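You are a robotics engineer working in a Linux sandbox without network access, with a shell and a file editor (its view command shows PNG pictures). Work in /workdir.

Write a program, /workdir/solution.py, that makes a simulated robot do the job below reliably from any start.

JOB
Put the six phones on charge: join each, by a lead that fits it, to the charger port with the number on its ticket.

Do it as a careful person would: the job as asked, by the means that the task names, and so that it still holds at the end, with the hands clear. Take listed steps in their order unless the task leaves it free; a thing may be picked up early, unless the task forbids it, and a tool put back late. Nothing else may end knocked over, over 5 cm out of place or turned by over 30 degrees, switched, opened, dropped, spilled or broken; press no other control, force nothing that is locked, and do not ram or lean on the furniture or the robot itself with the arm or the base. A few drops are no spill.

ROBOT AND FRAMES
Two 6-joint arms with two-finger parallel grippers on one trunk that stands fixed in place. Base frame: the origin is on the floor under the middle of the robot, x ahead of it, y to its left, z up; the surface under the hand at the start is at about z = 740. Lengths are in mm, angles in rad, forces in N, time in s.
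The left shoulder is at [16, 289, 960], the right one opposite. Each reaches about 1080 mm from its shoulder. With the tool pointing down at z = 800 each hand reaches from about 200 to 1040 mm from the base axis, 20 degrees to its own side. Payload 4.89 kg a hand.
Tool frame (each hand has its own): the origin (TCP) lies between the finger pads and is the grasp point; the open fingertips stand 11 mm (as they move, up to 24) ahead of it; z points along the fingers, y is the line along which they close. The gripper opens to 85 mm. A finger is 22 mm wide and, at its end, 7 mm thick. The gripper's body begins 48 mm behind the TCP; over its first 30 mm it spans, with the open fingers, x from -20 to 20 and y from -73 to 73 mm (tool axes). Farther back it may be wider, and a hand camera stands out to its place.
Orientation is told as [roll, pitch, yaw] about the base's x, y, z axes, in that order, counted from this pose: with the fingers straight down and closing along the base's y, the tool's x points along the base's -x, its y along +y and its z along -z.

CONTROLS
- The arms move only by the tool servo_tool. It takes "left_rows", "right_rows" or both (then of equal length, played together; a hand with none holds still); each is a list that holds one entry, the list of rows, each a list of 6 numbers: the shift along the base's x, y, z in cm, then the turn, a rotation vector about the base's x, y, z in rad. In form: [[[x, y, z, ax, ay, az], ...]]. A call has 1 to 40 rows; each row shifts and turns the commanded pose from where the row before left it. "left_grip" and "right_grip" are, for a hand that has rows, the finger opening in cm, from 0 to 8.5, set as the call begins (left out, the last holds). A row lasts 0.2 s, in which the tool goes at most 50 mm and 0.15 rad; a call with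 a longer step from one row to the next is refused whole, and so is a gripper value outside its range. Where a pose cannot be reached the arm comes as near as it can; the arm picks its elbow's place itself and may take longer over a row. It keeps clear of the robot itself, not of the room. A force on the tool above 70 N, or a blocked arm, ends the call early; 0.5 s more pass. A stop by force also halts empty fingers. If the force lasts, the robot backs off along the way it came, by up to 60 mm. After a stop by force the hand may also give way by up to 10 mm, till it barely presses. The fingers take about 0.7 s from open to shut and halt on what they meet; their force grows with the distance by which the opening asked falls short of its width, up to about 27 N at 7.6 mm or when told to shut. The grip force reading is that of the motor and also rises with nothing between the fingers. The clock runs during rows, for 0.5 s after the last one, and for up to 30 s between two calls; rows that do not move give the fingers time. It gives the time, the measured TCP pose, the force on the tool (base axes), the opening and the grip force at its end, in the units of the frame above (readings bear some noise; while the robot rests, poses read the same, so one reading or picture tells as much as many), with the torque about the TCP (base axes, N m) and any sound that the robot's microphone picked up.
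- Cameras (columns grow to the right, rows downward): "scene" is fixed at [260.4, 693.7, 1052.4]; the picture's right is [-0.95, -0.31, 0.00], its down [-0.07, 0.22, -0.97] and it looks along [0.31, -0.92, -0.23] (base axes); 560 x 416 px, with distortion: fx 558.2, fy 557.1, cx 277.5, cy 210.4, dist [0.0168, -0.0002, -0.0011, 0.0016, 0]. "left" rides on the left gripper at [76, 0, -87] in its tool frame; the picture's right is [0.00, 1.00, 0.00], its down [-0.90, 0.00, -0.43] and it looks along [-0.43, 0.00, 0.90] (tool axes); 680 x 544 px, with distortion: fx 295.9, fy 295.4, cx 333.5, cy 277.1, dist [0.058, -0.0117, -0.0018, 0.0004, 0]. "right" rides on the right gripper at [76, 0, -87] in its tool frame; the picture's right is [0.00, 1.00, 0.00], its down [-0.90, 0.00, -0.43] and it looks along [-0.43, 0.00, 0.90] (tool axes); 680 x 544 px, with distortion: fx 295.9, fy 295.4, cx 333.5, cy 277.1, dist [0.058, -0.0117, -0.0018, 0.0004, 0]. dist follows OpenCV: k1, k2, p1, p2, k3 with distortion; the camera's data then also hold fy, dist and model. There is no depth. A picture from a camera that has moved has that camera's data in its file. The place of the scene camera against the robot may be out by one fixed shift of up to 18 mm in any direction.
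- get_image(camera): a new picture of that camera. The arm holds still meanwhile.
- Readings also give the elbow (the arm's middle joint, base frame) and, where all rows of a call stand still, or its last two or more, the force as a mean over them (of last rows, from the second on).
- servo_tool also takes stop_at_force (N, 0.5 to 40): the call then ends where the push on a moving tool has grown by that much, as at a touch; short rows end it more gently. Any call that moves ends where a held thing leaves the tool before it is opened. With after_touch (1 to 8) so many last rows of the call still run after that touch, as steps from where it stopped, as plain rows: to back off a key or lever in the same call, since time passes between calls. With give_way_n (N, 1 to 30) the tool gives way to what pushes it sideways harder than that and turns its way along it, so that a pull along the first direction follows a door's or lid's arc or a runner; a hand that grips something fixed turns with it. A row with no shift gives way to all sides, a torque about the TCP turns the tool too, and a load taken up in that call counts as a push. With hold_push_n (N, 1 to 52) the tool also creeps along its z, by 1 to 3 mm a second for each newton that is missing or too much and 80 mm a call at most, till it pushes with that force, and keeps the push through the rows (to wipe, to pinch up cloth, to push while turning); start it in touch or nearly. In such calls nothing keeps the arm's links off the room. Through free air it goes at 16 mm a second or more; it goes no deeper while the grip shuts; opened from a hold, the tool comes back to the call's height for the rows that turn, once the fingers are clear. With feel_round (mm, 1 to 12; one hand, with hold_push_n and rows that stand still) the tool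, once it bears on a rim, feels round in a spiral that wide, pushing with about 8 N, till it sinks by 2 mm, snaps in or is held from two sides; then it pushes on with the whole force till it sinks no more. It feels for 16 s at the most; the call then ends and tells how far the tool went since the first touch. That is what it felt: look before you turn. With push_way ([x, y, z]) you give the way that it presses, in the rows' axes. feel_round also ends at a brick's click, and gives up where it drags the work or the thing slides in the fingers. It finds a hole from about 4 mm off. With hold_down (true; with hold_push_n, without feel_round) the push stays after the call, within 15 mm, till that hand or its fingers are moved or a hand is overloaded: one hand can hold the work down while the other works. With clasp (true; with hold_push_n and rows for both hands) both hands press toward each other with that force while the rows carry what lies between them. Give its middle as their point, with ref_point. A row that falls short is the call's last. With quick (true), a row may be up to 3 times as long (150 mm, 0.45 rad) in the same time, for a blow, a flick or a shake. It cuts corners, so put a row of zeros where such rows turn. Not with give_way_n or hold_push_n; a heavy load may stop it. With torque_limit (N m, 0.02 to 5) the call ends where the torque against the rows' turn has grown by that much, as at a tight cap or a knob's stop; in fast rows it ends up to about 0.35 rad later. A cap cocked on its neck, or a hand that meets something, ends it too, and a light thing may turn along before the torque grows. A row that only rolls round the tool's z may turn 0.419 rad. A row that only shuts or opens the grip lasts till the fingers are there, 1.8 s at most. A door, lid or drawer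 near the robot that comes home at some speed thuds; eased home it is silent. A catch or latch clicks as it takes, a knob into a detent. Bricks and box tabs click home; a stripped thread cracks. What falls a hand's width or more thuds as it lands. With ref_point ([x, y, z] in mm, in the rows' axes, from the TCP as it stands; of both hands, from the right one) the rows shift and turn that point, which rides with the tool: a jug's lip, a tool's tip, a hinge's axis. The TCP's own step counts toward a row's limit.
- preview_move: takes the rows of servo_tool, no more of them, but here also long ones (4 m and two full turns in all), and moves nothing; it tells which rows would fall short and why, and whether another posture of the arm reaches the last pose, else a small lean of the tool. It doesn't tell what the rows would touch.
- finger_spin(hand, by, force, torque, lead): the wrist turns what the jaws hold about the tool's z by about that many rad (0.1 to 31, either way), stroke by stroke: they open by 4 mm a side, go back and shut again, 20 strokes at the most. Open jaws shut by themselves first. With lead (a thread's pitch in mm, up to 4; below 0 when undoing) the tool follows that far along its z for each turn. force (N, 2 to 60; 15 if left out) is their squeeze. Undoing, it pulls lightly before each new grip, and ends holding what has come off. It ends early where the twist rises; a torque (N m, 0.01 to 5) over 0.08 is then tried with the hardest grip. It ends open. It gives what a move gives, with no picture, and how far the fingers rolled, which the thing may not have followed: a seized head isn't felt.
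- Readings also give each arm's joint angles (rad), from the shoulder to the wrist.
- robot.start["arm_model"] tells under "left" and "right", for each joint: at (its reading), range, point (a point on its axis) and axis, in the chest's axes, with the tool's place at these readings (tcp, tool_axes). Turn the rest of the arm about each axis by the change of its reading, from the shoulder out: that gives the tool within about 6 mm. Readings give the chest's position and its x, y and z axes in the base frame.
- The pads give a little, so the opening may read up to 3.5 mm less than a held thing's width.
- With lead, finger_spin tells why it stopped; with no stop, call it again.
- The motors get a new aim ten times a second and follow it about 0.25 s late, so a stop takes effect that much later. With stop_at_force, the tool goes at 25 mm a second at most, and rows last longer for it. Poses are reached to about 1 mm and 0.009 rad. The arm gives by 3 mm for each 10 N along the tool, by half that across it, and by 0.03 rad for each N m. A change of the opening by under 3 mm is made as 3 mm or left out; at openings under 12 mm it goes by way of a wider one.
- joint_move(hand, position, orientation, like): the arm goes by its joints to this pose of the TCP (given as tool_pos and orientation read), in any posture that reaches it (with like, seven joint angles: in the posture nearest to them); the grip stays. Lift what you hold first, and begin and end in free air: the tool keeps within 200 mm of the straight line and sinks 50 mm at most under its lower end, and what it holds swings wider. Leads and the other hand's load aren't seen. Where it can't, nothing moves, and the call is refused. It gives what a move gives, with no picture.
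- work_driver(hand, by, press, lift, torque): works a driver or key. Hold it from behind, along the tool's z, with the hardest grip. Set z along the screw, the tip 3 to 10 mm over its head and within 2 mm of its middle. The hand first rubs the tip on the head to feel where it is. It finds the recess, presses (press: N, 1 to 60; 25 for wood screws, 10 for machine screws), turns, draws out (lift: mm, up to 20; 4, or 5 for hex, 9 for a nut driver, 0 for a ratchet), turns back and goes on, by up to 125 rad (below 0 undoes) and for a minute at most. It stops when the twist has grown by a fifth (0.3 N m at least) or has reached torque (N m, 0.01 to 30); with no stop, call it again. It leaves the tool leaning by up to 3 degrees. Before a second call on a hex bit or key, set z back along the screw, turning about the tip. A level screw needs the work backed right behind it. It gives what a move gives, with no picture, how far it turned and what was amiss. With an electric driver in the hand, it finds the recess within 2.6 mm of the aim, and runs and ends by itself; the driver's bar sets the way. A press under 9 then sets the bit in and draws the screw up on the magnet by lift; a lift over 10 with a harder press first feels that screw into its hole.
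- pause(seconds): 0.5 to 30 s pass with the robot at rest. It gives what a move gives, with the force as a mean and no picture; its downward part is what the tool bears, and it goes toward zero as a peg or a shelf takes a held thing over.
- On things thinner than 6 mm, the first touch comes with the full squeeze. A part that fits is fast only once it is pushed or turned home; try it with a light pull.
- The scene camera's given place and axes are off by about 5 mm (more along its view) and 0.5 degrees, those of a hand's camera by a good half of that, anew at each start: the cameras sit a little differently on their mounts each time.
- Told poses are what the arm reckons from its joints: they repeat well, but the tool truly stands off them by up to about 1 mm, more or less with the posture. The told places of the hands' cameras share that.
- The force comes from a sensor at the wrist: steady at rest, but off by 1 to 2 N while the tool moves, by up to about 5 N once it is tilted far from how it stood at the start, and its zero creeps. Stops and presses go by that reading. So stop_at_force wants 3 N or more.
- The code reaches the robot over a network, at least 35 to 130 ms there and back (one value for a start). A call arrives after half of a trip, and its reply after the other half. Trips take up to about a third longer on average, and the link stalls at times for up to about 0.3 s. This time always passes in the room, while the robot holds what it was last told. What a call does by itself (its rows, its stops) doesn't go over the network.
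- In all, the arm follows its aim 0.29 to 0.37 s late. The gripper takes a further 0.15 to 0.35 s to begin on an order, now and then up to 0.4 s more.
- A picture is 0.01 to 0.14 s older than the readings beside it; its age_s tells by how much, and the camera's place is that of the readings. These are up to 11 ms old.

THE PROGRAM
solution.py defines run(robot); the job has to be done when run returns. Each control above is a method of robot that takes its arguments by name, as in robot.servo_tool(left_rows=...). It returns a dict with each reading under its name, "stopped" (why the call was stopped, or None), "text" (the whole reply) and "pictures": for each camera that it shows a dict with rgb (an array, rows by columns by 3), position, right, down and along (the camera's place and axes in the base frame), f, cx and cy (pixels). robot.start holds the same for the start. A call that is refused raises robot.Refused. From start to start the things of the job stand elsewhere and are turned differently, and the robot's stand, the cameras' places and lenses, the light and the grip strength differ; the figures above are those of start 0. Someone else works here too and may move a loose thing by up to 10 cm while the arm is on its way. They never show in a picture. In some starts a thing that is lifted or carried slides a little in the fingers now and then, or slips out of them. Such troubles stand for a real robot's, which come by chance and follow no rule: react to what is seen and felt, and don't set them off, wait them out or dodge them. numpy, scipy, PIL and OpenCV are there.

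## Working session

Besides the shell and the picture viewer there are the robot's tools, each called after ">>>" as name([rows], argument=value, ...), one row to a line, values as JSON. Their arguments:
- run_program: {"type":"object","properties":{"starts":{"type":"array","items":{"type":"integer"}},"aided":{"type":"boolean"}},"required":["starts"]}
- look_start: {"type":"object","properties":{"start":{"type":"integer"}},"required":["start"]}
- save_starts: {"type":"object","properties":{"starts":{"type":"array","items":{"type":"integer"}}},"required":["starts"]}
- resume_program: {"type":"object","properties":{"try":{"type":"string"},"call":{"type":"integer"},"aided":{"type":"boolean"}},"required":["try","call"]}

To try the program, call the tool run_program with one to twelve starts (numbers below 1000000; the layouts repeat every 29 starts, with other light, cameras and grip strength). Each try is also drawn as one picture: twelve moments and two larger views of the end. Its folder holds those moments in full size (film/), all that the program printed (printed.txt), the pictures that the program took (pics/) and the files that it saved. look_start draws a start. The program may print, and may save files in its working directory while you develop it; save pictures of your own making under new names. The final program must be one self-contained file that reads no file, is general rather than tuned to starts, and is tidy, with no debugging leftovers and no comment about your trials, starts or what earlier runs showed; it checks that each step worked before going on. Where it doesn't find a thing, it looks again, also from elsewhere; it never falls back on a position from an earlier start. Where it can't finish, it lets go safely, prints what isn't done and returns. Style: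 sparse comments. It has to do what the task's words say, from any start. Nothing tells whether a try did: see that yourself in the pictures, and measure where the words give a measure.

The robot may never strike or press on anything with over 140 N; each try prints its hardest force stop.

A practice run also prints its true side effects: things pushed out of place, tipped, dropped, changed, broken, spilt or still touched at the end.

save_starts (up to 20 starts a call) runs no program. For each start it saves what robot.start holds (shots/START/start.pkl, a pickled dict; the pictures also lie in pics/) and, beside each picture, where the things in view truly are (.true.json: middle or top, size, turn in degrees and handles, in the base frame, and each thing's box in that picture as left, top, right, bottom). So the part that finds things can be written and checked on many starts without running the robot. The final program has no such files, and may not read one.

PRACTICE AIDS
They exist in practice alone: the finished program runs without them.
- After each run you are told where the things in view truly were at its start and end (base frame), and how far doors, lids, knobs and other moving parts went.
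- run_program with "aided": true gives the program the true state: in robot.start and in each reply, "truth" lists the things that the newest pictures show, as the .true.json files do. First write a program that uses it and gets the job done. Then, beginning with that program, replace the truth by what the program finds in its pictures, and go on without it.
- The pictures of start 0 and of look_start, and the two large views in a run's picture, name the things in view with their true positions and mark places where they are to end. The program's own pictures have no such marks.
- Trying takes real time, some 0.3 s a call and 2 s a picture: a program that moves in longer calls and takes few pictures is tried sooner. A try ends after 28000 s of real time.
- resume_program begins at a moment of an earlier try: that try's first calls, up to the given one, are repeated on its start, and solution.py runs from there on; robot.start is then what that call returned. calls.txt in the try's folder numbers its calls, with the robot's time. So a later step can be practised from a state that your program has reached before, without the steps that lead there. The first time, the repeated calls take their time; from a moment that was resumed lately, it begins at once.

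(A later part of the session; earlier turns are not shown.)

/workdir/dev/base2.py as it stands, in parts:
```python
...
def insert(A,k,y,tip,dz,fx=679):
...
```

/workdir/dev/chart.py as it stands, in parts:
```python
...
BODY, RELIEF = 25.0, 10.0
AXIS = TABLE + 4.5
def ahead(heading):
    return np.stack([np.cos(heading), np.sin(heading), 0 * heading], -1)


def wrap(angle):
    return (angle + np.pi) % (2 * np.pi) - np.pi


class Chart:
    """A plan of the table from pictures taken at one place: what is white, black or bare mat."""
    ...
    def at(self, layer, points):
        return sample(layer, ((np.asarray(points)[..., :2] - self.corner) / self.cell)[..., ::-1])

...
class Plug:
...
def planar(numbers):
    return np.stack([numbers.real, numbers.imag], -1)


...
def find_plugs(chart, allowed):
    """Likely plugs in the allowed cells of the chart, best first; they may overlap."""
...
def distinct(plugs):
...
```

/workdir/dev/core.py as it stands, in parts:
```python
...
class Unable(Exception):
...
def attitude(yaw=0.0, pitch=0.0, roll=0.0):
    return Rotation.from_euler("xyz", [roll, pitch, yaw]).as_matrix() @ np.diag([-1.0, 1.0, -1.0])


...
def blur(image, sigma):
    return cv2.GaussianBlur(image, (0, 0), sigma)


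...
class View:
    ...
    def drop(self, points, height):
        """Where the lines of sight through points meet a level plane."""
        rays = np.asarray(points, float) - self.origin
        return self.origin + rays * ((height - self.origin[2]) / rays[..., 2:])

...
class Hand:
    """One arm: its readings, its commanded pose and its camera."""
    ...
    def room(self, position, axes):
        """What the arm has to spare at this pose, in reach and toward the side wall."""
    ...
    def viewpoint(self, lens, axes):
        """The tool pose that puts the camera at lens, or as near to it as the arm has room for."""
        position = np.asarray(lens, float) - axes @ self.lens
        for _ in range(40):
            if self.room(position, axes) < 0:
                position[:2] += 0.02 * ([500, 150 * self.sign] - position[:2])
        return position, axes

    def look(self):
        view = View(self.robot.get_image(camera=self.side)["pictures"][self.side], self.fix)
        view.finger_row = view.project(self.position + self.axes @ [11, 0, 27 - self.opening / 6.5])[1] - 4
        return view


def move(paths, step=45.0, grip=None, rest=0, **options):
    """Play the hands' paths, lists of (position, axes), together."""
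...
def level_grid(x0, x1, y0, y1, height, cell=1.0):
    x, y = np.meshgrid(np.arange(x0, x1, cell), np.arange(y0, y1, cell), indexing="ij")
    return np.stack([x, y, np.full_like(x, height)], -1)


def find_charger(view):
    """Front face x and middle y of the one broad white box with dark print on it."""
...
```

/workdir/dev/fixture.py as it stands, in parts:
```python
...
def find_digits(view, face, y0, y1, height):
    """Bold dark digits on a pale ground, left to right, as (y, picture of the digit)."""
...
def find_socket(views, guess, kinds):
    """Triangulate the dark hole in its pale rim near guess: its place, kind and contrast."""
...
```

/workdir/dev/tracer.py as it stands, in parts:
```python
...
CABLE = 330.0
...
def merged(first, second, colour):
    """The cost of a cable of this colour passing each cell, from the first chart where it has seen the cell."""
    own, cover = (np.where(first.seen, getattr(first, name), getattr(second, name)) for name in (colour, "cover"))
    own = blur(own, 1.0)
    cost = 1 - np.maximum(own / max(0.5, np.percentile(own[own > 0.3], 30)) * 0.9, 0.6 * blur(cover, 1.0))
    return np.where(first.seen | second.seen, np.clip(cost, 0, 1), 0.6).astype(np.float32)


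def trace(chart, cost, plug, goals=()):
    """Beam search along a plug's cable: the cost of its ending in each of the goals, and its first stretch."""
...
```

```bash
cd /workdir/dev; cat > skills.py <<'E'
from tracer import *

PITCH = -0.35
TIP = 23.8
CARRY = TABLE + 62


class Grip(namedtuple("Grip", "centre heading width pitch")):
    """Where the fingertips come down round a thing of this width; their pitch is along its heading."""

    @property
    def opening(self):
        return max(self.width + 8, 13)

    def pose(self, roll=0.0):
        axes = attitude(self.heading, 0, roll) @ attitude() @ attitude(0, self.pitch)
        position = np.r_[self.centre[:2], 0] - axes @ [0, 0, TIP]
        position[2] = TABLE + fingers_below(axes, self.opening)
        return position, axes

    def pose_for(self, hand):
        """The least rolled pose that this arm has room for."""
        poses = (self.pose(roll) for roll in (0, -0.05, -0.1, -0.15))
        return next((pose for pose in poses if hand.room(*pose) > 0), None)

    def front(self):
        """The largest x that the fingers reach at the height of the charger or under it."""
        along, across = np.cos(self.heading), abs(np.sin(self.heading))
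        low = 11 * abs(along) + (self.opening / 2 + 7) * across
        high = 20 * abs(along) + (self.opening / 2 + 32) * across + 50 * np.tan(self.pitch) * along
        return self.centre[0] + max(low, high)

    def clutter(self, chart):
        across = np.linspace(self.width / 2 + 1 + 3.5 * chart.cell, self.opening / 2 + 8, 6)
        spots = np.add.outer(np.linspace(-12, 10, 12), 1j * np.r_[across, -across])
        points = planar(complex(*self.centre[:2]) + np.exp(1j * self.heading) * spots)
        return np.sort(chart.at(chart.cover + ~chart.seen, points), None)[-4:].mean()


def fingers_below(axes, opening):
    return 11 * abs(axes[2, 0]) + (opening / 2 + 7) * abs(axes[2, 1]) - TIP * axes[2, 2]


def glide(hand, *path, **options):
    reply = move({hand: path}, **options)
    if reply["stopped"]:
        raise Unable(f"the {hand.side} arm was stopped: {reply['stopped']}")


def lower(hand, position, axes):
    """Go down along the fingers till they touch, at about this pose. Gives how much sooner they did."""
    if not move({hand: [(position - 9 * axes[:, 2], axes)]}, step=5, stop_at_force=6)["stopped"]:
        move({hand: [(position + 4 * axes[:, 2], axes)]}, step=1.2, stop_at_force=4)
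    return hand.position[2] - position[2]


def take(hand, grip):
    """Close the fingers just above the table. Gives the table's height as this arm reckons it."""
    position, axes = grip.pose_for(hand)
    glide(hand, (position - 65 * axes[:, 2], axes), grip=grip.opening, rest=1)
    early = lower(hand, position, axes)
    if early > 7:
        raise Unable("something is in the way of the fingers")
    table = TABLE + (early if abs(early) < 2 else 0)
    glide(hand, (position + (early + 1.3) * UP, axes), rest=1)
    glide(hand, (hand.aim, axes), grip=0, rest=6)
    return table


def let_go(hand):
    glide(hand, (hand.aim, hand.aim_axes), grip=min(max(hand.opening + 7, 13), OPEN), rest=4)
    glide(hand, (hand.aim - 70 * hand.aim_axes[:, 2], hand.aim_axes), step=20)


def push_home(hand, tip, place, depth):
    """Push the held plug, its tip at this place in the tool frame, into the socket. True once it has snapped in."""
    axes = attitude(0, PITCH)
    mouth = place - axes @ tip
    glide(hand, (mouth - [6, 0, 0], axes), step=12, rest=2)
    error = (hand.position + hand.axes @ tip - place) * [0, 1, 1]
    reply = move({hand: [(mouth - 0.7 * error + [depth + 4, 0, 0], axes)]}, step=1.2, stop_at_force=20)
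    if "snap" in reply["text"]:
        return True
    glide(hand, (mouth - [2, 0, 0], axes), step=4)
    reply = move({hand: [(hand.aim, axes)]}, rest=4, hold_push_n=22, feel_round=4, push_way=[1, 0, 0])
    hand.aim, hand.aim_axes = hand.position, hand.axes
    return "snap" in reply["text"]
E
cat > job.py <<'E'
from skills import *

KINDS = {"white": "flat", "black": "round"}


class Socket:
    def __init__(self, y, kinds):
        self.y, self.kinds, self.places, self.colour = y, kinds, {}, None

    @property
    def place(self):
        return np.mean(list(self.places.values()), 0)


class Link:
    """A phone's socket and the port that its ticket names."""

    def __init__(self, number, phone, port):
        self.number, self.phone, self.port, self.setbacks = number, phone, port, 0

    @property
    def done(self):
        return self.phone.colour and self.port.colour


class Lead:
    def __init__(self, small, wide, margin):
        self.small, self.wide, self.margin = small, wide, margin


class Job:
    def __init__(self, robot):
        self.hands = self.left, self.right = Hand(robot, "left"), Hand(robot, "right")
        self.links, self.leads, self.charts = [], [], {}

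    def visit(self, hand, lens, axes):
        """Take a picture from there, with the other arm out of the way."""
        paths = {other: [other.park] for other in self.hands}
        paths[hand] = [hand.viewpoint(lens, axes)]
        move(paths, grip=OPEN, rest=1)
        return hand.look()

    def find_fixture(self):
        for x, y in ((620, 20), (680, -60), (560, -100), (640, 120)):
            found = find_charger(self.visit(self.left, [x, y, 1090], attitude(0, PITCH)))
            if found:
                self.face, self.middle = found
                self.right.wall = self.middle - 520
                return
        raise Unable("the charger was not found")

    def digits(self, hand, first, last, height, count):
        for x, y in ((-60, 0), (-30, 30), (-90, -20), (-45, 60)):
            lens = [self.face + x, self.middle + (first + last) / 2 + y, TABLE + 220]
            view = self.visit(hand, lens, attitude(0, PITCH))
            digits = find_digits(view, self.face, self.middle + first, self.middle + last, TABLE + height)
            if len(digits) == count:
                return digits
        raise Unable("the numbers could not be read")

    def read_tickets(self):
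        tickets = self.digits(self.left, 105, 380, 38, 3) + self.digits(self.right, -380, -105, 38, 3)
        labels = self.digits(self.right, -105, 105, 56, 6)
        likeness = np.array([[ticket @ label for _, label in labels] for _, ticket in tickets])
        for row, column in zip(*optimize.linear_sum_assignment(-likeness)):
            if likeness[row, column] < 0.8:
                raise Unable("a ticket matches no port")
            phone, port = Socket(tickets[row][0], ("flat", "round")), Socket(labels[column][0], ("wide",))
            self.links.append(Link(column + 1, phone, port))

    @property
    def sockets(self):
        return [socket for link in self.links for socket in (link.phone, link.port)]

    def measure(self, hand, sockets):
        """Find these sockets with this hand's camera. Gives those that show an empty hole."""
        ys = [socket.y for socket in sockets]
        stops = np.linspace(max(ys) + 45, min(ys) - 45, 3 + int(np.ptp(ys) / 80))
        views = [self.visit(hand, [self.face - 128, y, TABLE + 103], attitude(0, -0.6)) for y in stops]
        glide(hand, (hand.aim + [-40, 0, 80], hand.aim_axes))
        empty = []
        for socket in sockets:
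            place, kind, contrast = find_socket(views, np.array([self.face, socket.y, TABLE + 32]), socket.kinds)
            if contrast > 0.3:
                socket.places[hand], socket.y, socket.kinds = place, place[1], (kind,)
                empty.append(socket)
        return empty

    def serves(self, hand, socket):
        return (hand.sign * (socket.y - self.middle) > -60
                and hand.room(np.array([self.face - 20, socket.y, TABLE + 54]), attitude(0, PITCH)) > -10)

    def find_sockets(self):
        for hand in self.hands:
            missing = [socket for socket in self.sockets if self.serves(hand, socket)]
            for _ in range(3):
                if missing:
                    found = self.measure(hand, missing)
                    missing = [socket for socket in missing if socket not in found]
        if not all(socket.places for socket in self.sockets):
            raise Unable("a socket was not found")
        self.face = np.median([link.port.place[0] for link in self.links])

    def side_of(self, point):
        return self.left if point[1] > self.middle else self.right

    def seated(self, socket, view):
        """A plugged-in plug where a chart made from this view shows it."""
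        middle = view.drop(socket.place - [BODY / 2, 0, 0], AXIS)
        return Plug(socket.kinds[0], socket.colour, [*middle[:2], 0], socket=socket)

    def loose_plugs(self, chart, wanted):
        x, y = chart.grid[..., 0], chart.grid[..., 1]
        allowed = wanted & (x < self.face + np.where(abs(y - self.middle) < 105, -4, 12))
        for socket in self.sockets:
            if socket.colour:
                spot = self.seated(socket, chart.view).middle
                allowed &= (abs(x - spot[0]) > 22) | (abs(y - spot[1]) > 12)
        return [plug for plug in find_plugs(chart, allowed) if plug.score > 0.42]

    def survey(self, shift):
        views = {hand: [] for hand in self.hands}
        for pitch in (-0.3, 0.3):
            lenses = {hand: [self.face - 170, self.middle + 180 * hand.sign, TABLE + 280] + shift for hand in views}
            move({hand: [hand.viewpoint(lenses[hand], attitude(0, pitch))] for hand in views}, grip=OPEN, rest=1)
            for hand in views:
                views[hand].insert(0, hand.look())
        plugs = []
        for hand in self.hands:
            chart = Chart(views[hand], self.face - 420, self.face + 40, self.middle - 520, self.middle + 520, 1.0)
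            aside = hand.sign * (chart.grid[..., 1] - self.middle)
            plugs += self.loose_plugs(chart, (aside > -20) & (aside < 470))
            self.charts[hand] = chart
        plugs = distinct(sorted(plugs, key=lambda plug: -plug.score))
        plugs += [self.seated(socket, self.charts[self.side_of(socket.place)].view) for link in self.links
                  for socket in (link.phone, link.port) if socket.colour and not link.done]
        self.plugs = plugs
        self.leads = [lead for colour in KINDS for lead in self.pair_up([p for p in plugs if p.colour == colour])]

    def follow(self, plug, goals=()):
        own = self.charts[self.side_of(plug.middle)]
        other = next(chart for chart in self.charts.values() if chart is not own)
        return trace(own, merged(own, other, plug.colour), plug, goals)

    def pair_up(self, plugs):
        """Which plugs share a cable, by tracing and by what the last survey found."""
        smalls, wides = ([plug for plug in plugs if (plug.kind == "wide") == wide] for wide in (False, True))
        if not smalls or not wides:
            return []
        costs = np.minimum([self.follow(small, wides)[0] for small in smalls], 40)
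        costs += 20 * np.add.outer(*([max(0, 0.6 - plug.score) for plug in ends] for ends in (smalls, wides)))
        for lead in self.leads:
            stayed = ([np.exp(-(np.linalg.norm(plug.middle - old.middle) / 35) ** 2) * (plug.colour == old.colour)
                       for plug in ends] for old, ends in ((lead.small, smalls), (lead.wide, wides)))
            costs -= 0.7 * min(lead.margin, 10) * np.outer(*stayed)
        best = optimize.linear_sum_assignment(costs)
        leads = []
        for row, column in zip(*best):
            barred = costs.copy()
            barred[row, column] = 45
            margin = barred[optimize.linear_sum_assignment(barred)].sum() - costs[best].sum()
            leads.append(Lead(smalls[row], wides[column], margin))
        self.costs = getattr(self, 'costs', []) + [costs]
        return leads

    def allot(self):
        """Give each unfinished link a lead: the one it has begun with, else the nearest that fits."""
        links = [link for link in self.links if not link.done]

        def distance(link, lead):
            wanted = [socket if socket.colour else None for socket in (link.phone, link.port)]
            if wanted != [lead.small.socket, lead.wide.socket] or lead.small.kind not in link.phone.kinds:
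                return 1e8
            return ((lead.small.middle + lead.wide.middle)[1] / 2 - link.phone.y) ** 2

        costs = np.array([[distance(link, lead) for lead in self.leads] for link in links])
        return [(links[i], self.leads[j]) for i, j in zip(*optimize.linear_sum_assignment(costs)) if costs[i, j] < 1e8]

    def limit(self, y):
        return min([self.face] + [socket.place[0] for socket in self.sockets if abs(socket.y - y) < 65]) - 2

    def fits(self, grip, hand):
        return grip.front() < self.limit(grip.centre[1]) and grip.pose_for(hand) is not None

    def body_grips(self, plug):
        grips = [Grip(plug.point(along), plug.heading, plug.shape.width, PITCH) for along in (0, -3, -6)]
        return grips if abs(plug.heading) < 1.6 else []

    def best_grip(self, plug, socket, chart):
        """A hand and a free grip with which the plug can go straight into the socket."""
        for hand in sorted(socket.places, key=lambda hand: -hand.sign * (plug.middle[1] - self.middle)):
            for grip in self.body_grips(plug):
                if self.fits(grip, hand) and grip.clutter(chart) < 0.5:
                    return hand, grip
        return None, None

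    def trouble(self, link, lead):
        """A rough measure of how unwise it is to go on with this lead now."""
        ends = [(plug, socket) for plug, socket in ((lead.small, link.phone), (lead.wide, link.port)) if not plug.socket]
        blocked = sum(not self.best_grip(*end, self.charts[self.side_of(end[0].middle)])[0] for end in ends)
        half = (link.phone.y - link.port.y) / 2
        depth, angles = np.sqrt(max(2 * (CABLE / np.pi) ** 2 - half ** 2, 0)), np.linspace(0, np.pi, 40)
        arc = np.c_[self.face - 35 - depth * np.sin(angles), link.port.y + half * (1 + np.cos(angles))]
        covered = sum(np.linalg.norm(arc - plug.middle[:2], axis=1).min() < 25 for other in self.leads
                      for plug in (other.small, other.wide) if other is not lead and not plug.socket)
        return (12 * len(ends) + 6 * blocked + 3 * covered + 5 * max(0, 5 - lead.margin) + 4 * link.setbacks
                + abs(half) / 60)

    def close_look(self, hand, plug):
        axes = attitude(np.clip(plug.heading, -1.2, 1.2), PITCH)
        x, y, _ = plug.middle
        chart = Chart([self.visit(hand, plug.middle - 165 * axes[:, 2], axes)], x - 90, x + 90, y - 90, y + 90, 0.5)
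        near = np.linalg.norm(chart.grid - plug.middle, axis=2) < 12
        found = [seen for seen in self.loose_plugs(chart, near) if seen.colour == plug.colour]
        found = [seen for seen in found if seen.kind == plug.kind and seen.score > found[0].score - 0.1]
        if not found:
            raise Unable("the plug is not where it was")
        return found[0], chart

    def free_spot(self, plug, other, socket, hand):
        """A place near the plug where it would lie clear, pointing at the sockets."""
        chart = self.charts[self.side_of(plug.middle)]
        taken = ((blur(chart.cover, 1.0) > 0.5) | ~chart.seen).astype(np.uint8)
        own = np.r_[[plug.tip[:2]], self.follow(plug)[1][:30]]
        for points, width in ((own, 9), (np.array([plug.point(-8), plug.tip])[:, :2], plug.shape.width + 12)):
            cv2.polylines(taken, [np.rint(points - chart.corner).astype(np.int32)[:, ::-1]], False, 0, width)
        free = cv2.distanceTransform(1 - taken, cv2.DIST_L2, 3)
        spots = []
        for point in level_grid(-130, 61, -130, 131, 0, 10).reshape(-1, 3) + plug.middle:
            spot = Plug(plug.kind, plug.colour, [*point[:2], 0])
            slack = 270 - np.linalg.norm(spot.point(-60) - other.tail) if other.socket else 0
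            merit = (min(chart.at(free, spot.point(np.linspace(-15, 15, 5))).min(), 28) + min(slack, 0)
                     - 0.08 * np.linalg.norm(point - plug.middle) - 0.3 * max(0, point[0] - self.face + 90))
            spots.append((merit, spot))
        for _, spot in sorted(spots, key=lambda item: -item[0]):
            margins = {arm: arm.room(*self.body_grips(spot)[0].pose()) for arm in self.hands}
            if margins[hand] > 15 and max(margins[arm] for arm in socket.places) > 15:
                return spot
        return None

    def lift(self, hand, plug, back):
        """Draw the held plug back along the table till it is clear of the phones, and raise it."""
        back = max(back, (plug.tip[0] - self.limit(plug.tip[1]) + 8) / max(np.cos(plug.heading), 0.5))
        drawn = hand.aim + 2 * UP - back * ahead(plug.heading)
        glide(hand, (drawn, hand.aim_axes), (drawn - (CARRY - AXIS) * attitude(plug.heading, PITCH)[:, 2], hand.aim_axes),
              step=12)

    def lay(self, hand, plug, spot, pose):
        """Lay down at spot the plug that was taken up with the tool at pose."""
        yaw = np.arctan2(-pose[1][0, 1], pose[1][1, 1])
        turn = attitude(np.clip(yaw - plug.heading, -1.7, 1.7) - yaw) @ attitude()
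        position, axes = spot.middle + turn @ (pose[0] - plug.middle), turn @ pose[1]
        glide(hand, (position + [15, 0, CARRY - AXIS], axes), (position + [10, 0, 15], axes), step=15)
        lower(hand, position, axes)
        glide(hand, (hand.position + 1.3 * UP, axes))
        let_go(hand)

    def shift(self, plug, other, socket, chart):
        """Take a plug that cannot be gripped as it lies by its neck or cable, and lay it somewhere better."""
        path = np.r_[plug.point(np.arange(-10, -23, -4))[:, :2], self.follow(plug)[1]]
        grips = [(Grip(plug.middle, plug.heading, plug.shape.width, 0), chart)]
        for index in range(3, 38):
            way = path[index - 3] - path[index + 3]
            grip = Grip(path[index], np.arctan2(way[1], way[0]), 5, 0)
            grips.append((grip, chart if index < 14 else self.charts[self.side_of(plug.middle)]))
        for limit in (0.4, 0.7):
            for grip, seen in grips:
                if abs(grip.heading) > 1.65:
                    grip = grip._replace(heading=wrap(grip.heading + np.pi))
                for hand in sorted(self.hands, key=lambda hand: hand is not self.side_of(plug.middle)):
                    if self.fits(grip, hand) and grip.clutter(seen) < limit:
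                        spot = self.free_spot(plug, other, socket, hand)
                        if spot:
                            self.clear_for(hand, grip)
                            take(hand, grip)
                            pose = hand.position, hand.axes
                            self.lift(hand, plug, 0 if grip.width > 5 else 35)
                            self.lay(hand, plug, spot, pose)
                            return spot
        raise Unable("no free hold on the lead")

    def clear_for(self, hand, grip):
        position, axes = grip.pose_for(hand)
        paths = {other: [other.park] for other in self.hands}
        paths[hand] = [(position - 100 * axes[:, 2], axes)]
        move(paths)

    def plug_in(self, plug, other, socket):
        """One go at plugging in. Gives the plug as it is afterwards."""
        arms = [hand for hand in socket.places if any(grip.pose_for(hand) for grip in self.body_grips(plug))]
        viewer = self.side_of(plug.middle)
        viewer = arms[0] if arms and viewer not in arms else viewer
        plug, chart = self.close_look(viewer, plug)
        hand, grip = self.best_grip(plug, socket, chart)
        if hand is not viewer:
            return self.shift(plug, other, socket, chart)
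        table = take(hand, grip)
        pose = hand.position, hand.axes
        if abs(hand.opening - grip.width) < 1.8:
            tip = (plug.tip + (table - TABLE) * UP - hand.position) @ hand.axes
            tip[1] = 0
            place, axes = socket.places[hand], attitude(0, PITCH)
            self.lift(hand, plug, 0)
            above = np.array([place[0] - 20, place[1], CARRY]) - axes @ tip
            glide(hand, (np.minimum(above, [hand.aim[0], np.inf, np.inf]), axes), (above, axes), step=15)
            if push_home(hand, tip, place, plug.shape.nose + max(self.face - place[0], 0) + 2):
                glide(hand, (hand.position - [1.5, 0, 0], axes))
                socket.colour = plug.colour
                let_go(hand)
                return self.seated(socket, self.charts[self.side_of(place)].view)
            glide(hand, (above * [1, 1, 0] + hand.aim * UP, axes), (above, axes), step=6)
        else:
            self.lift(hand, plug, 0)
        spot = self.free_spot(plug, other, socket, hand) or plug
        self.lay(hand, plug, spot, pose)
        self.measure(hand, [socket])
        return spot

    def step(self, link, lead):
        if link.phone.colour:
            lead.wide = self.plug_in(lead.wide, lead.small, link.port)
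        else:
            lead.small = self.plug_in(lead.small, lead.wide, link.phone)

    def connect_all(self):
        idle = 0
        while idle < 8 and not all(link.done for link in self.links):
            self.survey(min(idle, 1) * 35 * ahead(2.4 * idle))
            filled = [socket.colour for socket in self.sockets]
            options = self.allot()
            if options:
                link, lead = min(options, key=lambda option: self.trouble(*option))
                try:
                    self.step(link, lead)
                except Unable:
                    link.setbacks += 1
                    self.release()
            idle = idle + 1 if filled == [socket.colour for socket in self.sockets] else 0

    def release(self):
        for hand in self.hands:
            if hand.position[2] < TABLE + 110:
                let_go(hand)


def run(robot):
    job = Job(robot)
    try:
        job.find_fixture()
        job.read_tickets()
        job.find_sockets()
        job.connect_all()
    except Unable as reason:
        print("Stopped:", reason)
    job.release()
    move({hand: [hand.park] for hand in job.hands})
    for link in job.links:
        if not link.done:
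            print(f"Phone {link.number} is not on charge.")
E
cat > harness.py <<'E'
"""Dev only: records every call and the job's decisions."""
import pickle, time, functools, traceback, os, sys
import numpy as np
import job, skills, core
np.set_printoptions(suppress=True, precision=1, linewidth=200)
STATE = {'n': 0}
def note(*a):
    with open('notes.txt', 'a') as f: print(STATE['n'], *a, file=f)
def strip(r):
    r = dict(r)
    if 'pictures' in r: r['pictures'] = {c: {k: v for k, v in p.items() if k != 'rgb'} for c, p in r['pictures'].items()}
    return r
class Rec:
    def __init__(s, robot):
        s.robot = robot; s.start = robot.start; s.Refused = robot.Refused
        s.dump(('start', {}, strip(robot.start)))
    def dump(s, x):
        with open('calls.pkl', 'ab') as f: pickle.dump((STATE['n'],) + x, f)
    def __getattr__(s, n):
        def f(**k):
            r = getattr(s.robot, n)(**k); STATE['n'] += 1; s.dump((n, k, strip(r)))
            if r.get('truth'): STATE['truth'] = r['truth']
            if n == 'servo_tool':
                extra = [l for l in r['text'].split('\n') if not l.startswith(('left_', 'right_', 'time', 'chest'))]
                if r['stopped'] or 'heard' in r['text'] or 'feel_round' in k or k.get('stop_at_force', 0) > 10:
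                    c = 'left' if 'left_rows' in k else 'right'
                    note('   .', c[0], np.array(r[c + '_tool_pos']), 'F', np.array(r[c + '_force']), 'w', r[c + '_gripper_width'], ' | '.join(extra)[:260])
            return r
        return f
def show(x):
    if isinstance(x, job.Plug): return f"<{x.colour[0]}.{x.kind} {x.middle[0]:.1f},{x.middle[1]:.1f} {np.degrees(x.heading):.0f}d s{x.score:.2f}{' IN' if x.socket else ''}>"
    if isinstance(x, job.Socket): return f"[{x.kinds[0]} " + ' '.join(h.side[0] + str(p) for h, p in x.places.items()) + ']'
    if isinstance(x, job.Link): return f"link{x.number}"
    if isinstance(x, job.Lead): return f"lead({show(x.small)}{show(x.wide)} m{x.margin:.0f})"
    if isinstance(x, job.Hand): return x.side
    if isinstance(x, job.Grip): return f"grip({x.centre[:2]} {np.degrees(x.heading):.0f}d w{x.width} p{x.pitch})"
    if isinstance(x, (job.Job, job.Chart)): return ''
    if isinstance(x, (list, tuple)): return '(' + ' '.join(map(show, x)) + ')'
    if isinstance(x, float): return f'{x:.2f}'
    if isinstance(x, np.ndarray) and x.ndim == 2: return ''
    return str(x)
def spy(owner, name, before=False, after=None):
    f = getattr(owner, name)
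    @functools.wraps(f)
    def g(*a, **k):
        if before: note(name, '<-', *map(show, a))
        try: r = f(*a, **k)
        except job.Unable as e: note(name, 'UNABLE', e); raise
        if after: after(r, *a)
        else: note(name, '->', show(r))
        return r
    setattr(owner, name, g)
def surveyed(r, j, *a):
    note('survey', len(j.plugs), 'plugs', 'cpu', round(time.process_time()))
    used = [p for l in j.leads for p in (l.small, l.wide)]
    for link, lead in j.allot(): note('     ', show(link), show(lead), round(j.trouble(link, lead), 1))
    if [p for p in j.plugs if p not in used]: note('      spare', show([p for p in j.plugs if p not in used]))
    keep = {k: v for k, v in j.__dict__.items() if k != 'charts'}
    robots = [h.robot for h in j.hands]
    for h in j.hands: h.robot = None
    pickle.dump(keep, open(f"state_{STATE['n']}.pkl", 'wb'))
    for h, rb in zip(j.hands, robots): h.robot = rb
def install():
    spy(job.Job, 'survey', after=surveyed)
    spy(job.Job, 'step', before=True, after=lambda *a: None)
    spy(job.Job, 'measure'); spy(job.Job, 'close_look'); spy(job.Job, 'shift'); spy(job.Job, 'free_spot')
    spy(job, 'take', after=lambda r, h, g: note('take', h.side, show(g), '-> table', round(r, 2), 'width', h.opening, h.position))
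    spy(job, 'push_home', before=True)
def run(robot):
    install(); t0 = time.time()
    try: job.run(Rec(robot))
    except Exception: note(traceback.format_exc()); print(traceback.format_exc()[-400:])
    print('calls', STATE['n'], 'real', round(time.time() - t0), 'cpu', round(time.process_time()))
E
cd ..; cat > solution.py <<'E'
import sys
sys.path.insert(0,'/workdir/dev')
from harness import run
E
cd dev; python -c "
import harness
from skills import *
print(Grip(np.array([700,0.,744]),0.,16,-.35).pose(-.15))"
```

```text
(array([691.8,   3.3, 768.7]), array([[-0.9,  0. ,  0.3],
       [-0.1,  1. , -0.1],
       [-0.3, -0.1, -0.9]]))
```

>>> run_program(starts=[8,13,3], aided=true)

```text
start 8: the program ran to its end; ended at 598 s after 349 calls; force stops 0; side effects: none; picture: runs/016_start8/film.png
truly, at the start (base frame, mm): white charging lead middle [515.0, 226.0, 742.0]; wide plug middle [614.0, 196.0, 744.0], turned -93.0 degrees; small flat plug middle [615.0, 248.0, 744.0], turned -93.0 degrees; black charging lead middle [581.0, 142.0, 742.0]; wide plug middle [678.0, 107.0, 744.0], turned -95.0 degrees; round pin plug middle [685.0, 158.0, 744.0], turned -95.0 degrees; white charging lead middle [592.0, -12.0, 743.0]; wide plug middle [695.0, -6.0, 745.0], turned -72.0 degrees; small flat plug middle [678.0, 43.0, 744.0], turned -72.0 degrees; white charging lead middle [603.0, -89.0, 744.0]; wide plug middle [705.0, -88.0, 744.0], turned -105.0 degrees; small flat plug middle [691.0, -138.0, 744.0], turned -105.0 degrees; black charging lead middle [600.0, -198.0, 742.0]; wide plug middle [701.0, -182.0, 744.0], turned -96.0 degrees; round pin plug middle [698.0, -234.0, 744.0], turned -96.0 degrees; white charging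 lead middle [578.0, -389.0, 742.0]
truly, at the end (base frame, mm): white charging lead middle [515.0, 226.0, 742.0]; wide plug middle [614.0, 196.0, 744.0], turned -93.0 degrees; small flat plug middle [615.0, 248.0, 744.0], turned -93.0 degrees; black charging lead middle [581.0, 142.0, 742.0]; wide plug middle [678.0, 107.0, 744.0], turned -95.0 degrees; round pin plug middle [685.0, 158.0, 744.0], turned -95.0 degrees; white charging lead middle [676.0, -5.0, 752.0]; wide plug middle [756.0, -4.0, 747.0], turned -59.0 degrees; small flat plug middle [763.0, 77.0, 772.0], turned -89.0 degrees; white charging lead middle [651.0, -140.0, 754.0]; wide plug middle [688.0, -115.0, 749.0], turned -93.0 degrees; small flat plug middle [763.0, -218.0, 772.0], turned -91.0 degrees; black charging lead middle [671.0, -223.0, 756.0]; wide plug middle [765.0, -145.0, 772.0], turned -90.0 degrees; round pin plug middle [767.0, -300.0, 772.0], turned -90.0 degrees; white charging lead middle [578.0, -389.0, 742.0]
Phone 2 is not on charge.
Phone 4 is not on charge.
Phone 3 is not on charge.
Phone 5 is not on charge.
calls 349 real 1148 cpu 55

start 13: the program ran to its end; ended at 585 s after 349 calls; force stops 0; side effects: none; picture: runs/016_start13/film.png
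truly, at the start (base frame, mm): white charging lead middle [646.0, 264.0, 742.0]; wide plug middle [726.0, 199.0, 744.0], turned -115.0 degrees; small flat plug middle [746.0, 246.0, 744.0], turned -115.0 degrees; black charging lead middle [649.0, 102.0, 742.0]; wide plug middle [749.0, 76.0, 744.0], turned -90.0 degrees; round pin plug middle [751.0, 128.0, 744.0], turned -90.0 degrees; white charging lead middle [594.0, -63.0, 743.0]; wide plug middle [697.0, -58.0, 744.0], turned -73.0 degrees; small flat plug middle [681.0, -9.0, 744.0], turned -73.0 degrees; white charging lead middle [563.0, -131.0, 743.0]; wide plug middle [663.0, -110.0, 745.0], turned -93.0 degrees; small flat plug middle [660.0, -162.0, 744.0], turned -93.0 degrees; black charging lead middle [601.0, -318.0, 742.0]; wide plug middle [681.0, -255.0, 744.0], turned -66.0 degrees; round pin plug middle [705.0, -301.0, 744.0], turned -66.0 degrees; white charging lead middle [560.0, -415.0, 742.0]
truly, at the end (base frame, mm): white charging lead middle [694.0, 59.0, 765.0]; wide plug middle [765.0, -75.0, 772.0], turned -90.0 degrees; small flat plug middle [763.0, 195.0, 772.0], turned -88.0 degrees; black charging lead middle [685.0, -12.0, 762.0]; wide plug middle [765.0, -134.0, 772.0], turned -92.0 degrees; round pin plug middle [767.0, 109.0, 772.0], turned -89.0 degrees; white charging lead middle [668.0, -17.0, 756.0]; wide plug middle [765.0, -45.0, 772.0], turned -92.0 degrees; small flat plug middle [764.0, 29.0, 772.0], turned -90.0 degrees; white charging lead middle [605.0, -117.0, 749.0]; wide plug middle [684.0, -63.0, 749.0], turned -98.0 degrees; small flat plug middle [699.0, -225.0, 750.0], turned -126.0 degrees; black charging lead middle [672.0, -272.0, 754.0]; wide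 plug middle [765.0, -196.0, 772.0], turned -88.0 degrees; round pin plug middle [768.0, -350.0, 772.0], turned -90.0 degrees; white charging lead middle [696.0, -300.0, 764.0]
Phone 3 is not on charge.
calls 349 real 1023 cpu 66

start 3: the program ran to its end; ended at 784 s after 445 calls; force stops 0; side effects: none; picture: runs/016_start3/film.png
truly, at the start (base frame, mm): white charging lead middle [693.0, 150.0, 742.0]; wide plug middle [793.0, 125.0, 744.0], turned -90.0 degrees; small flat plug middle [791.0, 177.0, 744.0], turned -89.0 degrees; black charging lead middle [688.0, 3.0, 742.0]; wide plug middle [780.0, -42.0, 744.0], turned -101.0 degrees; round pin plug middle [793.0, 9.0, 744.0], turned -101.0 degrees; white charging lead middle [619.0, -107.0, 742.0]; wide plug middle [721.0, -97.0, 744.0], turned -70.0 degrees; small flat plug middle [702.0, -48.0, 744.0], turned -70.0 degrees; white charging lead middle [703.0, -168.0, 742.0]; wide plug middle [802.0, -143.0, 744.0], turned -91.0 degrees; small flat plug middle [800.0, -195.0, 744.0], turned -91.0 degrees; black charging lead middle [607.0, -316.0, 742.0]; wide plug middle [686.0, -250.0, 744.0], turned -65.0 degrees; round pin plug middle [710.0, -296.0, 744.0], turned -65.0 degrees; white charging lead middle [724.0, -359.0, 742.0]
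truly, at the end (base frame, mm): white charging lead middle [745.0, 64.0, 762.0]; wide plug middle [815.0, -74.0, 772.0], turned -93.0 degrees; small flat plug middle [814.0, 195.0, 772.0], turned -90.0 degrees; black charging lead middle [704.0, 39.0, 749.0]; wide plug middle [782.0, -42.0, 744.0], turned -105.0 degrees; round pin plug middle [816.0, 109.0, 772.0], turned -90.0 degrees; white charging lead middle [730.0, 31.0, 762.0]; wide plug middle [815.0, -45.0, 772.0], turned -90.0 degrees; small flat plug middle [812.0, 30.0, 771.0], turned -96.0 degrees; white charging lead middle [721.0, -185.0, 756.0]; wide plug middle [815.0, -105.0, 772.0], turned -90.0 degrees; small flat plug middle [812.0, -267.0, 772.0], turned -92.0 degrees; black charging lead middle [721.0, -276.0, 758.0]; wide plug middle [815.0, -196.0, 772.0], turned -88.0 degrees; round pin plug middle [816.0, -356.0, 779.0], turned -91.0 degrees; white charging lead middle [745.0, -300.0, 766.0]
Phone 4 is not on charge.
calls 445 real 1441 cpu 69
```

```bash
cd /workdir/runs; cut -c1-250 016_start13/notes.txt | grep -v '      link' | head -120
```

```text
23 measure -> ([flat l[778.  194.7 771.9]] [wide l[778.5 -75.2 771.4]] [round l[778.  109.8 771.9]] [wide l[ 778.2 -135.1  771.5]] [flat l[778.1  27.9 771.6]] [wide l[778.3 -45.2 771.4]] [wide l[ 778.  -105.1  771.7]] [wide l[ 778.5 -165.4  771.5]])
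38 measure -> ([wide l[778.5 -75.2 771.4] r[779.  -74.8 771.2]] [wide l[ 778.2 -135.1  771.5] r[ 779.1 -135.1  771.2]] [flat r[ 778.8 -267.8  771.3]] [wide l[ 778.  -105.1  771.7] r[ 779.  -105.1  771.4]] [round r[ 778.5 -349.9  771.5]] [wide r[ 778.
44 survey 12 plugs cpu 10
44 step <-  link1 lead(<w.flat 680.6,-8.7 17d s0.67><w.wide 696.8,-58.4 16d s0.69> m29)
46 close_look -> (<w.flat 681.9,-8.7 19d s0.61> )
49    . l [674.3 -13.2 766.7] F [-0.5  0.   1.7] w 19.5 left joints allow a turn about the tool's z of: [3.84, -2.094] | stopped in row 8 (left hand): the force on the tool changed by as much as was asked; the commanded pose now lies on the row's lin
51 take left grip([681.9  -8.7] 19d w12 p-0.35) -> table 740.57 width 12.9 [673.4 -11.2 768. ]
53 push_home <- left [-18.5   0.   31.8] [778.1  27.9 771.6] 9.51
55    . l [757.   27.3 795.8] F [-4.   0.3  2.7] w 12.5 left joints allow a turn about the tool's z of: [3.316, -2.618] | heard: snap | stopped in row 17 (left hand): the force on the tool changed by as much as was asked; the commanded pose now lies 
55 push_home -> True
64 survey 12 plugs cpu 13
64 step <-  link1 lead(<w.flat 782.9,24.2 0d s1.00 IN><w.wide 697.8,-60.6 21d s0.67> m29)
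66 close_look -> (<w.wide 700.0,-60.1 22d s0.72> )
69    . l [693.7 -62.7 766.5] F [-0.9 -0.2  1.3] w 24.2 left joints allow a turn about the tool's z of: [3.84, -2.094] | stopped in row 10 (left hand): the force on the tool changed by as much as was asked; the commanded pose now lies on the row's li
71 take left grip([700.  -60.1] 22d w16 p-0.35) -> table 740.37 width 16.0 [692.  -63.2 767.7]
73 push_home <- left [-20.5   0.   31.7] [778.3 -45.2 771.4] 11.30
75    . l [757.8 -45.7 794.7] F [-17.3   1.    4. ] w 16.0 left joints allow a turn about the tool's z of: [3.491, -2.618] | heard: snap
75 push_home -> True
84 survey 10 plugs cpu 16
84 step <-  link6 lead(<b.round 702.7,-302.5 23d s0.71><b.wide 682.7,-254.4 23d s0.62> m47)
86 close_look -> (<b.round 703.2,-302.3 23d s0.67> )
89    . r [ 694.9 -304.5  766.6] F [ 1.  -0.4 -1.4] w 16.8 right joints allow a turn about the tool's z of: [3.491, -2.443] | stopped in row 9 (right hand): the force on the tool changed by as much as was asked; the commanded pose now lies on the row
91 take right grip([ 703.2 -302.3] 23d w9 p-0.35) -> table 740.47 width 9.0 [ 696.5 -305.3  767.7]
93 push_home <- right [-23.9   0.   33. ] [ 778.5 -349.9  771.5] 16.09
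95    . r [ 758.8 -350.2  795.2] F [-1.7 -0.9  0.3] w 9.0 right joints allow a turn about the tool's z of: [3.142, -2.967] | heard: snap | stopped in row 22 (right hand): the force on the tool changed by as much as was asked; the commanded pose now l
95 push_home -> True
104 survey 9 plugs cpu 20
104       spare (<w.flat 660.0,-436.5 2d s0.82>)
104 step <-  link6 lead(<b.round 783.1,-355.4 0d s1.00 IN><b.wide 684.4,-254.5 32d s0.66> m48)
106 close_look -> (<b.wide 684.7,-254.4 32d s0.65> )
109    . r [ 677.9 -259.6  766.5] F [ 1.8 -1.  -1.6] w 24.2 right joints allow a turn about the tool's z of: [3.491, -2.443] | stopped in row 10 (right hand): the force on the tool changed by as much as was asked; the commanded pose now lies on the r
111 take right grip([ 684.7 -254.4] 32d w16 p-0.35) -> table 740.37 width 16.0 [ 677.5 -258.9  767.4]
113 push_home <- right [-20.4   0.   31.5] [ 778.7 -194.8  771.2] 11
115    . r [ 757.9 -194.7  794.9] F [-1.6 -0.8 -0.1] w 16.0 right joints allow a turn about the tool's z of: [2.793, -3.142] | heard: snap | stopped in row 18 (right hand): the force on the tool changed by as much as was asked; the commanded pose now
115 push_home -> True
124 survey 8 plugs cpu 22
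124 step <-  link3 lead(<w.flat 663.8,-158.7 -23d s0.80><w.wide 724.1,-56.7 2d s0.58> m38)
126 close_look -> (<w.flat 664.5,-158.4 -24d s0.78> )
129    . r [ 658.2 -155.   766.4] F [-0.3 -0.6 -1.2] w 19.9 right joints allow a turn about the tool's z of: [2.269, -3.665] | stopped in row 9 (right hand): the force on the tool changed by as much as was asked; the commanded pose now lies on the ro
131 take right grip([ 664.5 -158.4] -24d w12 p-0.35) -> table 740.27 width 12.5 [ 657.2 -155.8  767.6]
133 push_home <- right [-17.7   0.   31.2] [ 778.8 -267.8  771.3] 9
135    . r [ 758.4 -267.7  795.7] F [-1.3 -0.9 -1.3] w 12.5 right joints allow a turn about the tool's z of: [2.967, -2.967] | heard: snap | stopped in row 16 (right hand): the force on the tool changed by as much as was asked; the commanded pose now
135 push_home -> True
144 survey 8 plugs cpu 25
144 step <-  link3 lead(<w.flat 783.4,-264.4 0d s1.00 IN><w.wide 732.5,-58.2 28d s0.57> m33)
146 close_look -> (<w.wide 732.3,-54.7 22d s0.52> )
146 free_spot -> <w.wide 682.3,-44.7 0d s1.00>
150    . l [ 624.1 -112.7  764.5] F [ 0.  -0.5  1.1] w 13.3 left joints allow a turn about the tool's z of: [4.363, -1.745] | stopped in row 8 (left hand): the force on the tool changed by as much as was asked; the commanded pose now lies on the row'
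152 take left grip([ 624.8 -112.5] 41d w5 p0) -> table 740.7 width 3.1 [ 624.7 -112.6  765.6]
154    . l [570.5 -58.8 780.7] F [-0.2 -0.4  0.6] w 3.1 left joints allow a turn about the tool's z of: [3.84, -2.094] | heard: pop
156    . l [561.1 -58.7 764.5] F [ 0.2 -0.2  0.8] w 3.1 left joints allow a turn about the tool's z of: [3.84, -2.094] | stopped in row 11 (left hand): the force on the tool changed by as much as was asked; the commanded pose now lies on the row's li
159 shift -> <w.wide 682.3,-44.7 0d s1.00>
165 survey 8 plugs cpu 29
165       spare (<w.flat 670.6,-60.1 2d s0.44> <w.flat 786.2,-266.9 0d s1.00 IN>)
165 step <-  link4 lead(<b.round 748.4,127.8 0d s0.56><b.wide 748.1,75.7 -2d s0.56> m46)
167 close_look -> (<b.round 749.4,128.0 0d s0.68> )
170    . l [740.5 128.3 766.5] F [-0.4  0.4  1. ] w 16.8 left joints allow a turn about the tool's z of: [3.142, -2.793] | stopped in row 10 (left hand): the force on the tool changed by as much as was asked; the commanded pose now lies on the row's 
172 take left grip([749.4 128. ] 0d w9 p-0.35) -> table 740.37 width 9.0 [741.5 127.5 767.5]
174 push_home <- left [-24.4   0.   33.2] [778.  109.8 771.9] 16.55
176    . l [758.2 109.5 795.1] F [-2.3  0.6  1.6] w 9.0 left joints allow a turn about the tool's z of: [3.316, -2.793] | heard: snap | stopped in row 23 (left hand): the force on the tool changed by as much as was asked; the commanded pose now lies 
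176 push_home -> True
185 survey 8 plugs cpu 32
185       spare (<w.flat 703.9,-221.7 -43d s0.48> <w.flat 783.4,-264.4 0d s1.00 IN>)
185 step <-  link4 lead(<b.round 782.9,115.2 0d s1.00 IN><b.wide 748.4,76.1 3d s0.55> m44)
187 close_look -> (<b.wide 749.2,76.0 2d s0.53> )
190    . l [741.5  76.4 766.3] F [-1.   0.6  1.2] w 24.2 left joints allow a turn about the tool's z of: [3.316, -2.618] | stopped in row 9 (left hand): the force on the tool changed by as much as was asked; the commanded pose now lies on the row's l
192 take left grip([749.2  76. ] 2d w16 p-0.35) -> table 740.17 width 16.0 [740.7  76.  767.6]
194 push_home <- left [-20.4   0.   31.7] [ 778.2 -135.1  771.5] 11.36
196    . l [ 756.9 -135.5  795.2] F [-3.4  0.9  1.1] w 16.0 left joints allow a turn about the tool's z of: [3.491, -2.443] | heard: snap | stopped in row 18 (left hand): the force on the tool changed by as much as was asked; the commanded pose now l
196 push_home -> True
205 survey 7 plugs cpu 36
205       spare (<w.flat 703.4,-222.0 -44d s0.46> <w.flat 675.1,-58.8 8d s0.45> <w.flat 783.4,-264.4 0d s1.00 IN>)
205 step <-  link2 lead(<w.flat 746.5,246.3 -23d s0.72><w.wide 725.2,199.4 -24d s0.69> m43)
207 close_look -> (<w.flat 746.4,246.1 -23d s0.71> )
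210    . l [739.5 250.7 766.4] F [-1.8  0.   0.8] w 19.9 left joints allow a turn about the tool's z of: [2.618, -3.316] | stopped in row 9 (left hand): the force on the tool changed by as much as was asked; the commanded pose now lies on the row's l
212 take left grip([746.4 246.1] -23d w12 p-0.35) -> table 740.27 width 12.5 [738.7 249.2 767.5]
214 push_home <- left [-18.2   0.   31.3] [778.  194.7 771.9] 9.58
216    . l [756.6 194.5 795.7] F [-2.4  0.2  1.1] w 12.5 left joints allow a turn about the tool's z of: [3.142, -2.793] | heard: snap | stopped in row 17 (left hand): the force on the tool changed by as much as was asked; the commanded pose now lies
216 push_home -> True
225 survey 6 plugs cpu 39
225       spare (<w.flat 675.3,-58.8 7d s0.47> <w.flat 783.4,-264.4 0d s1.00 IN>)
225 step <-  link2 lead(<w.flat 783.0,209.5 0d s1.00 IN><w.wide 723.0,190.5 14d s0.70> m41)
227 close_look -> (<w.wide 724.2,190.2 13d s0.69> )
227 free_spot -> <w.wide 684.2,180.2 0d s1.00>
231    . l [699.7 184.3 764.3] F [-0.5 -0.3  0.8] w 12.5 left joints allow a turn about the tool's z of: [3.316, -2.618] | stopped in row 10 (left hand): the force on the tool changed by as much as was asked; the commanded pose now lies on the row's 
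233 take left grip([698.4 184.1] 13d w5 p0) -> table 740.5 width 5.9 [697.9 184.9 765.5]
237    . l [656.6 181.3 765.5] F [-0.1 -0.1  1. ] w 5.9 left joints allow a turn about the tool's z of: [3.142, -2.793] | stopped in row 10 (left hand): the force on the tool changed by as much as was asked; the commanded pose now lies on the row's l
240 shift -> <w.wide 684.2,180.2 0d s1.00>
246 survey 7 plugs cpu 43
246       spare (<w.flat 703.6,-221.9 -43d s0.45> <w.flat 676.6,-59.4 6d s0.44> <w.flat 786.2,-267.0 0d s1.00 IN>)
246 step <-  link2 lead(<w.flat 785.7,206.7 0d s1.00 IN><w.wide 695.2,171.2 -8d s0.77> m38)
248 close_look -> (<w.wide 695.1,170.7 -8d s0.79> )
251    . l [687.2 171.4 766.3] F [-0.5  0.5  1. ] w 23.8 left joints allow a turn about the tool's z of: [2.967, -2.967] | stopped in row 9 (left hand): the force on the tool changed by as much as was asked; the commanded pose now lies on the row's l
253 take left grip([695.1 170.7] -8d w16 p-0.35) -> table 740.17 width 16.0 [686.6 172.6 767.3]
255 push_home <- left [-20.6   0.   31.6] [778.5 -75.2 771.4] 11.08
257    . l [756.5 -75.3 795.1] F [-2.3 -0.2  0. ] w 16.0 left joints allow a turn about the tool's z of: [3.491, -2.443] | heard: snap | stopped in row 18 (left hand): the force on the tool changed by as much as was asked; the commanded pose now lies
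257 push_home -> True
266 survey 4 plugs cpu 45
266       spare (<w.flat 703.6,-222.0 -44d s0.71> <w.flat 783.5,-264.4 0d s1.00 IN>)
266 step <-  link5 lead(<w.flat 659.9,-436.6 2d s0.79><w.wide 658.0,-385.0 2d s0.77> m42)
268 close_look -> (<w.flat 660.5,-436.6 2d s0.50> )
271    . r [ 652.7 -436.7  766.4] F [ 0.6 -0.9 -1.1] w 19.5 right joints allow a turn about the tool's z of: [3.316, -2.618] | stopped in row 9 (right hand): the force on the tool changed by as much as was asked; the commanded pose now lies on the ro
273 take right grip([ 660.5 -436.6] 2d w12 p-0.35) -> table 740.27 width 12.5 [ 651.8 -437.2  767.5]
275 push_home <- right [-18.5   0.   31.5] [ 779.1 -435.1  771.2] 9
277    . r [ 758.1 -434.9  795.3] F [-17.3  -1.2   2.9] w 12.5 right joints allow a turn about the tool's z of: [3.142, -2.793] | heard: snap
277 push_home -> True
286 survey 5 plugs cpu 48
286       spare (<w.flat 703.2,-221.6 -44d s0.45> <w.flat 674.5,-57.3 12d s0.45> <w.flat 783.4,-264.5 0d s1.00 IN>)
286 step <-  link5 lead(<w.flat 783.6,-449.7 0d s1.00 IN><w.wide 675.8,-372.2 32d s0.75> m41)
288 close_look -> (<w.wide 676.3,-372.3 32d s0.85> )
291    . r [ 669.3 -377.   766.3] F [ 1.2 -1.1 -0.5] w 24.6 right joints allow a turn about the tool's z of: [3.84, -2.269] | stopped in row 9 (right hand): the force on the tool changed by as much as was asked; the commanded pose now lies on the row
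293 take right grip([ 676.3 -372.3] 32d w16 p-0.35) -> table 740.17 width 16.0 [ 669.5 -377.   767.5]
295 push_home <- right [-20.    0.   31.7] [ 778.6 -164.9  771.3] 11.03
297    . r [ 757.9 -165.1  795.4] F [-0.8 -1.2 -0.2] w 16.0 right joints allow a turn about the tool's z of: [2.793, -3.142] | heard: snap | stopped in row 18 (right hand): the force on the tool changed by as much as was asked; the commanded pose now
297 push_home -> True
306 survey 3 plugs cpu 51
306       spare (<w.flat 783.3,-264.5 0d s1.00 IN>)
312 survey 2 plugs cpu 53
312       spare (<w.flat 702.9,-223.1 -44d s0.51> <w.flat 786.0,-267.1 0d s1.00 IN>)
318 survey 4 plugs cpu 55
```

View /workdir/runs/016_start13/film.png

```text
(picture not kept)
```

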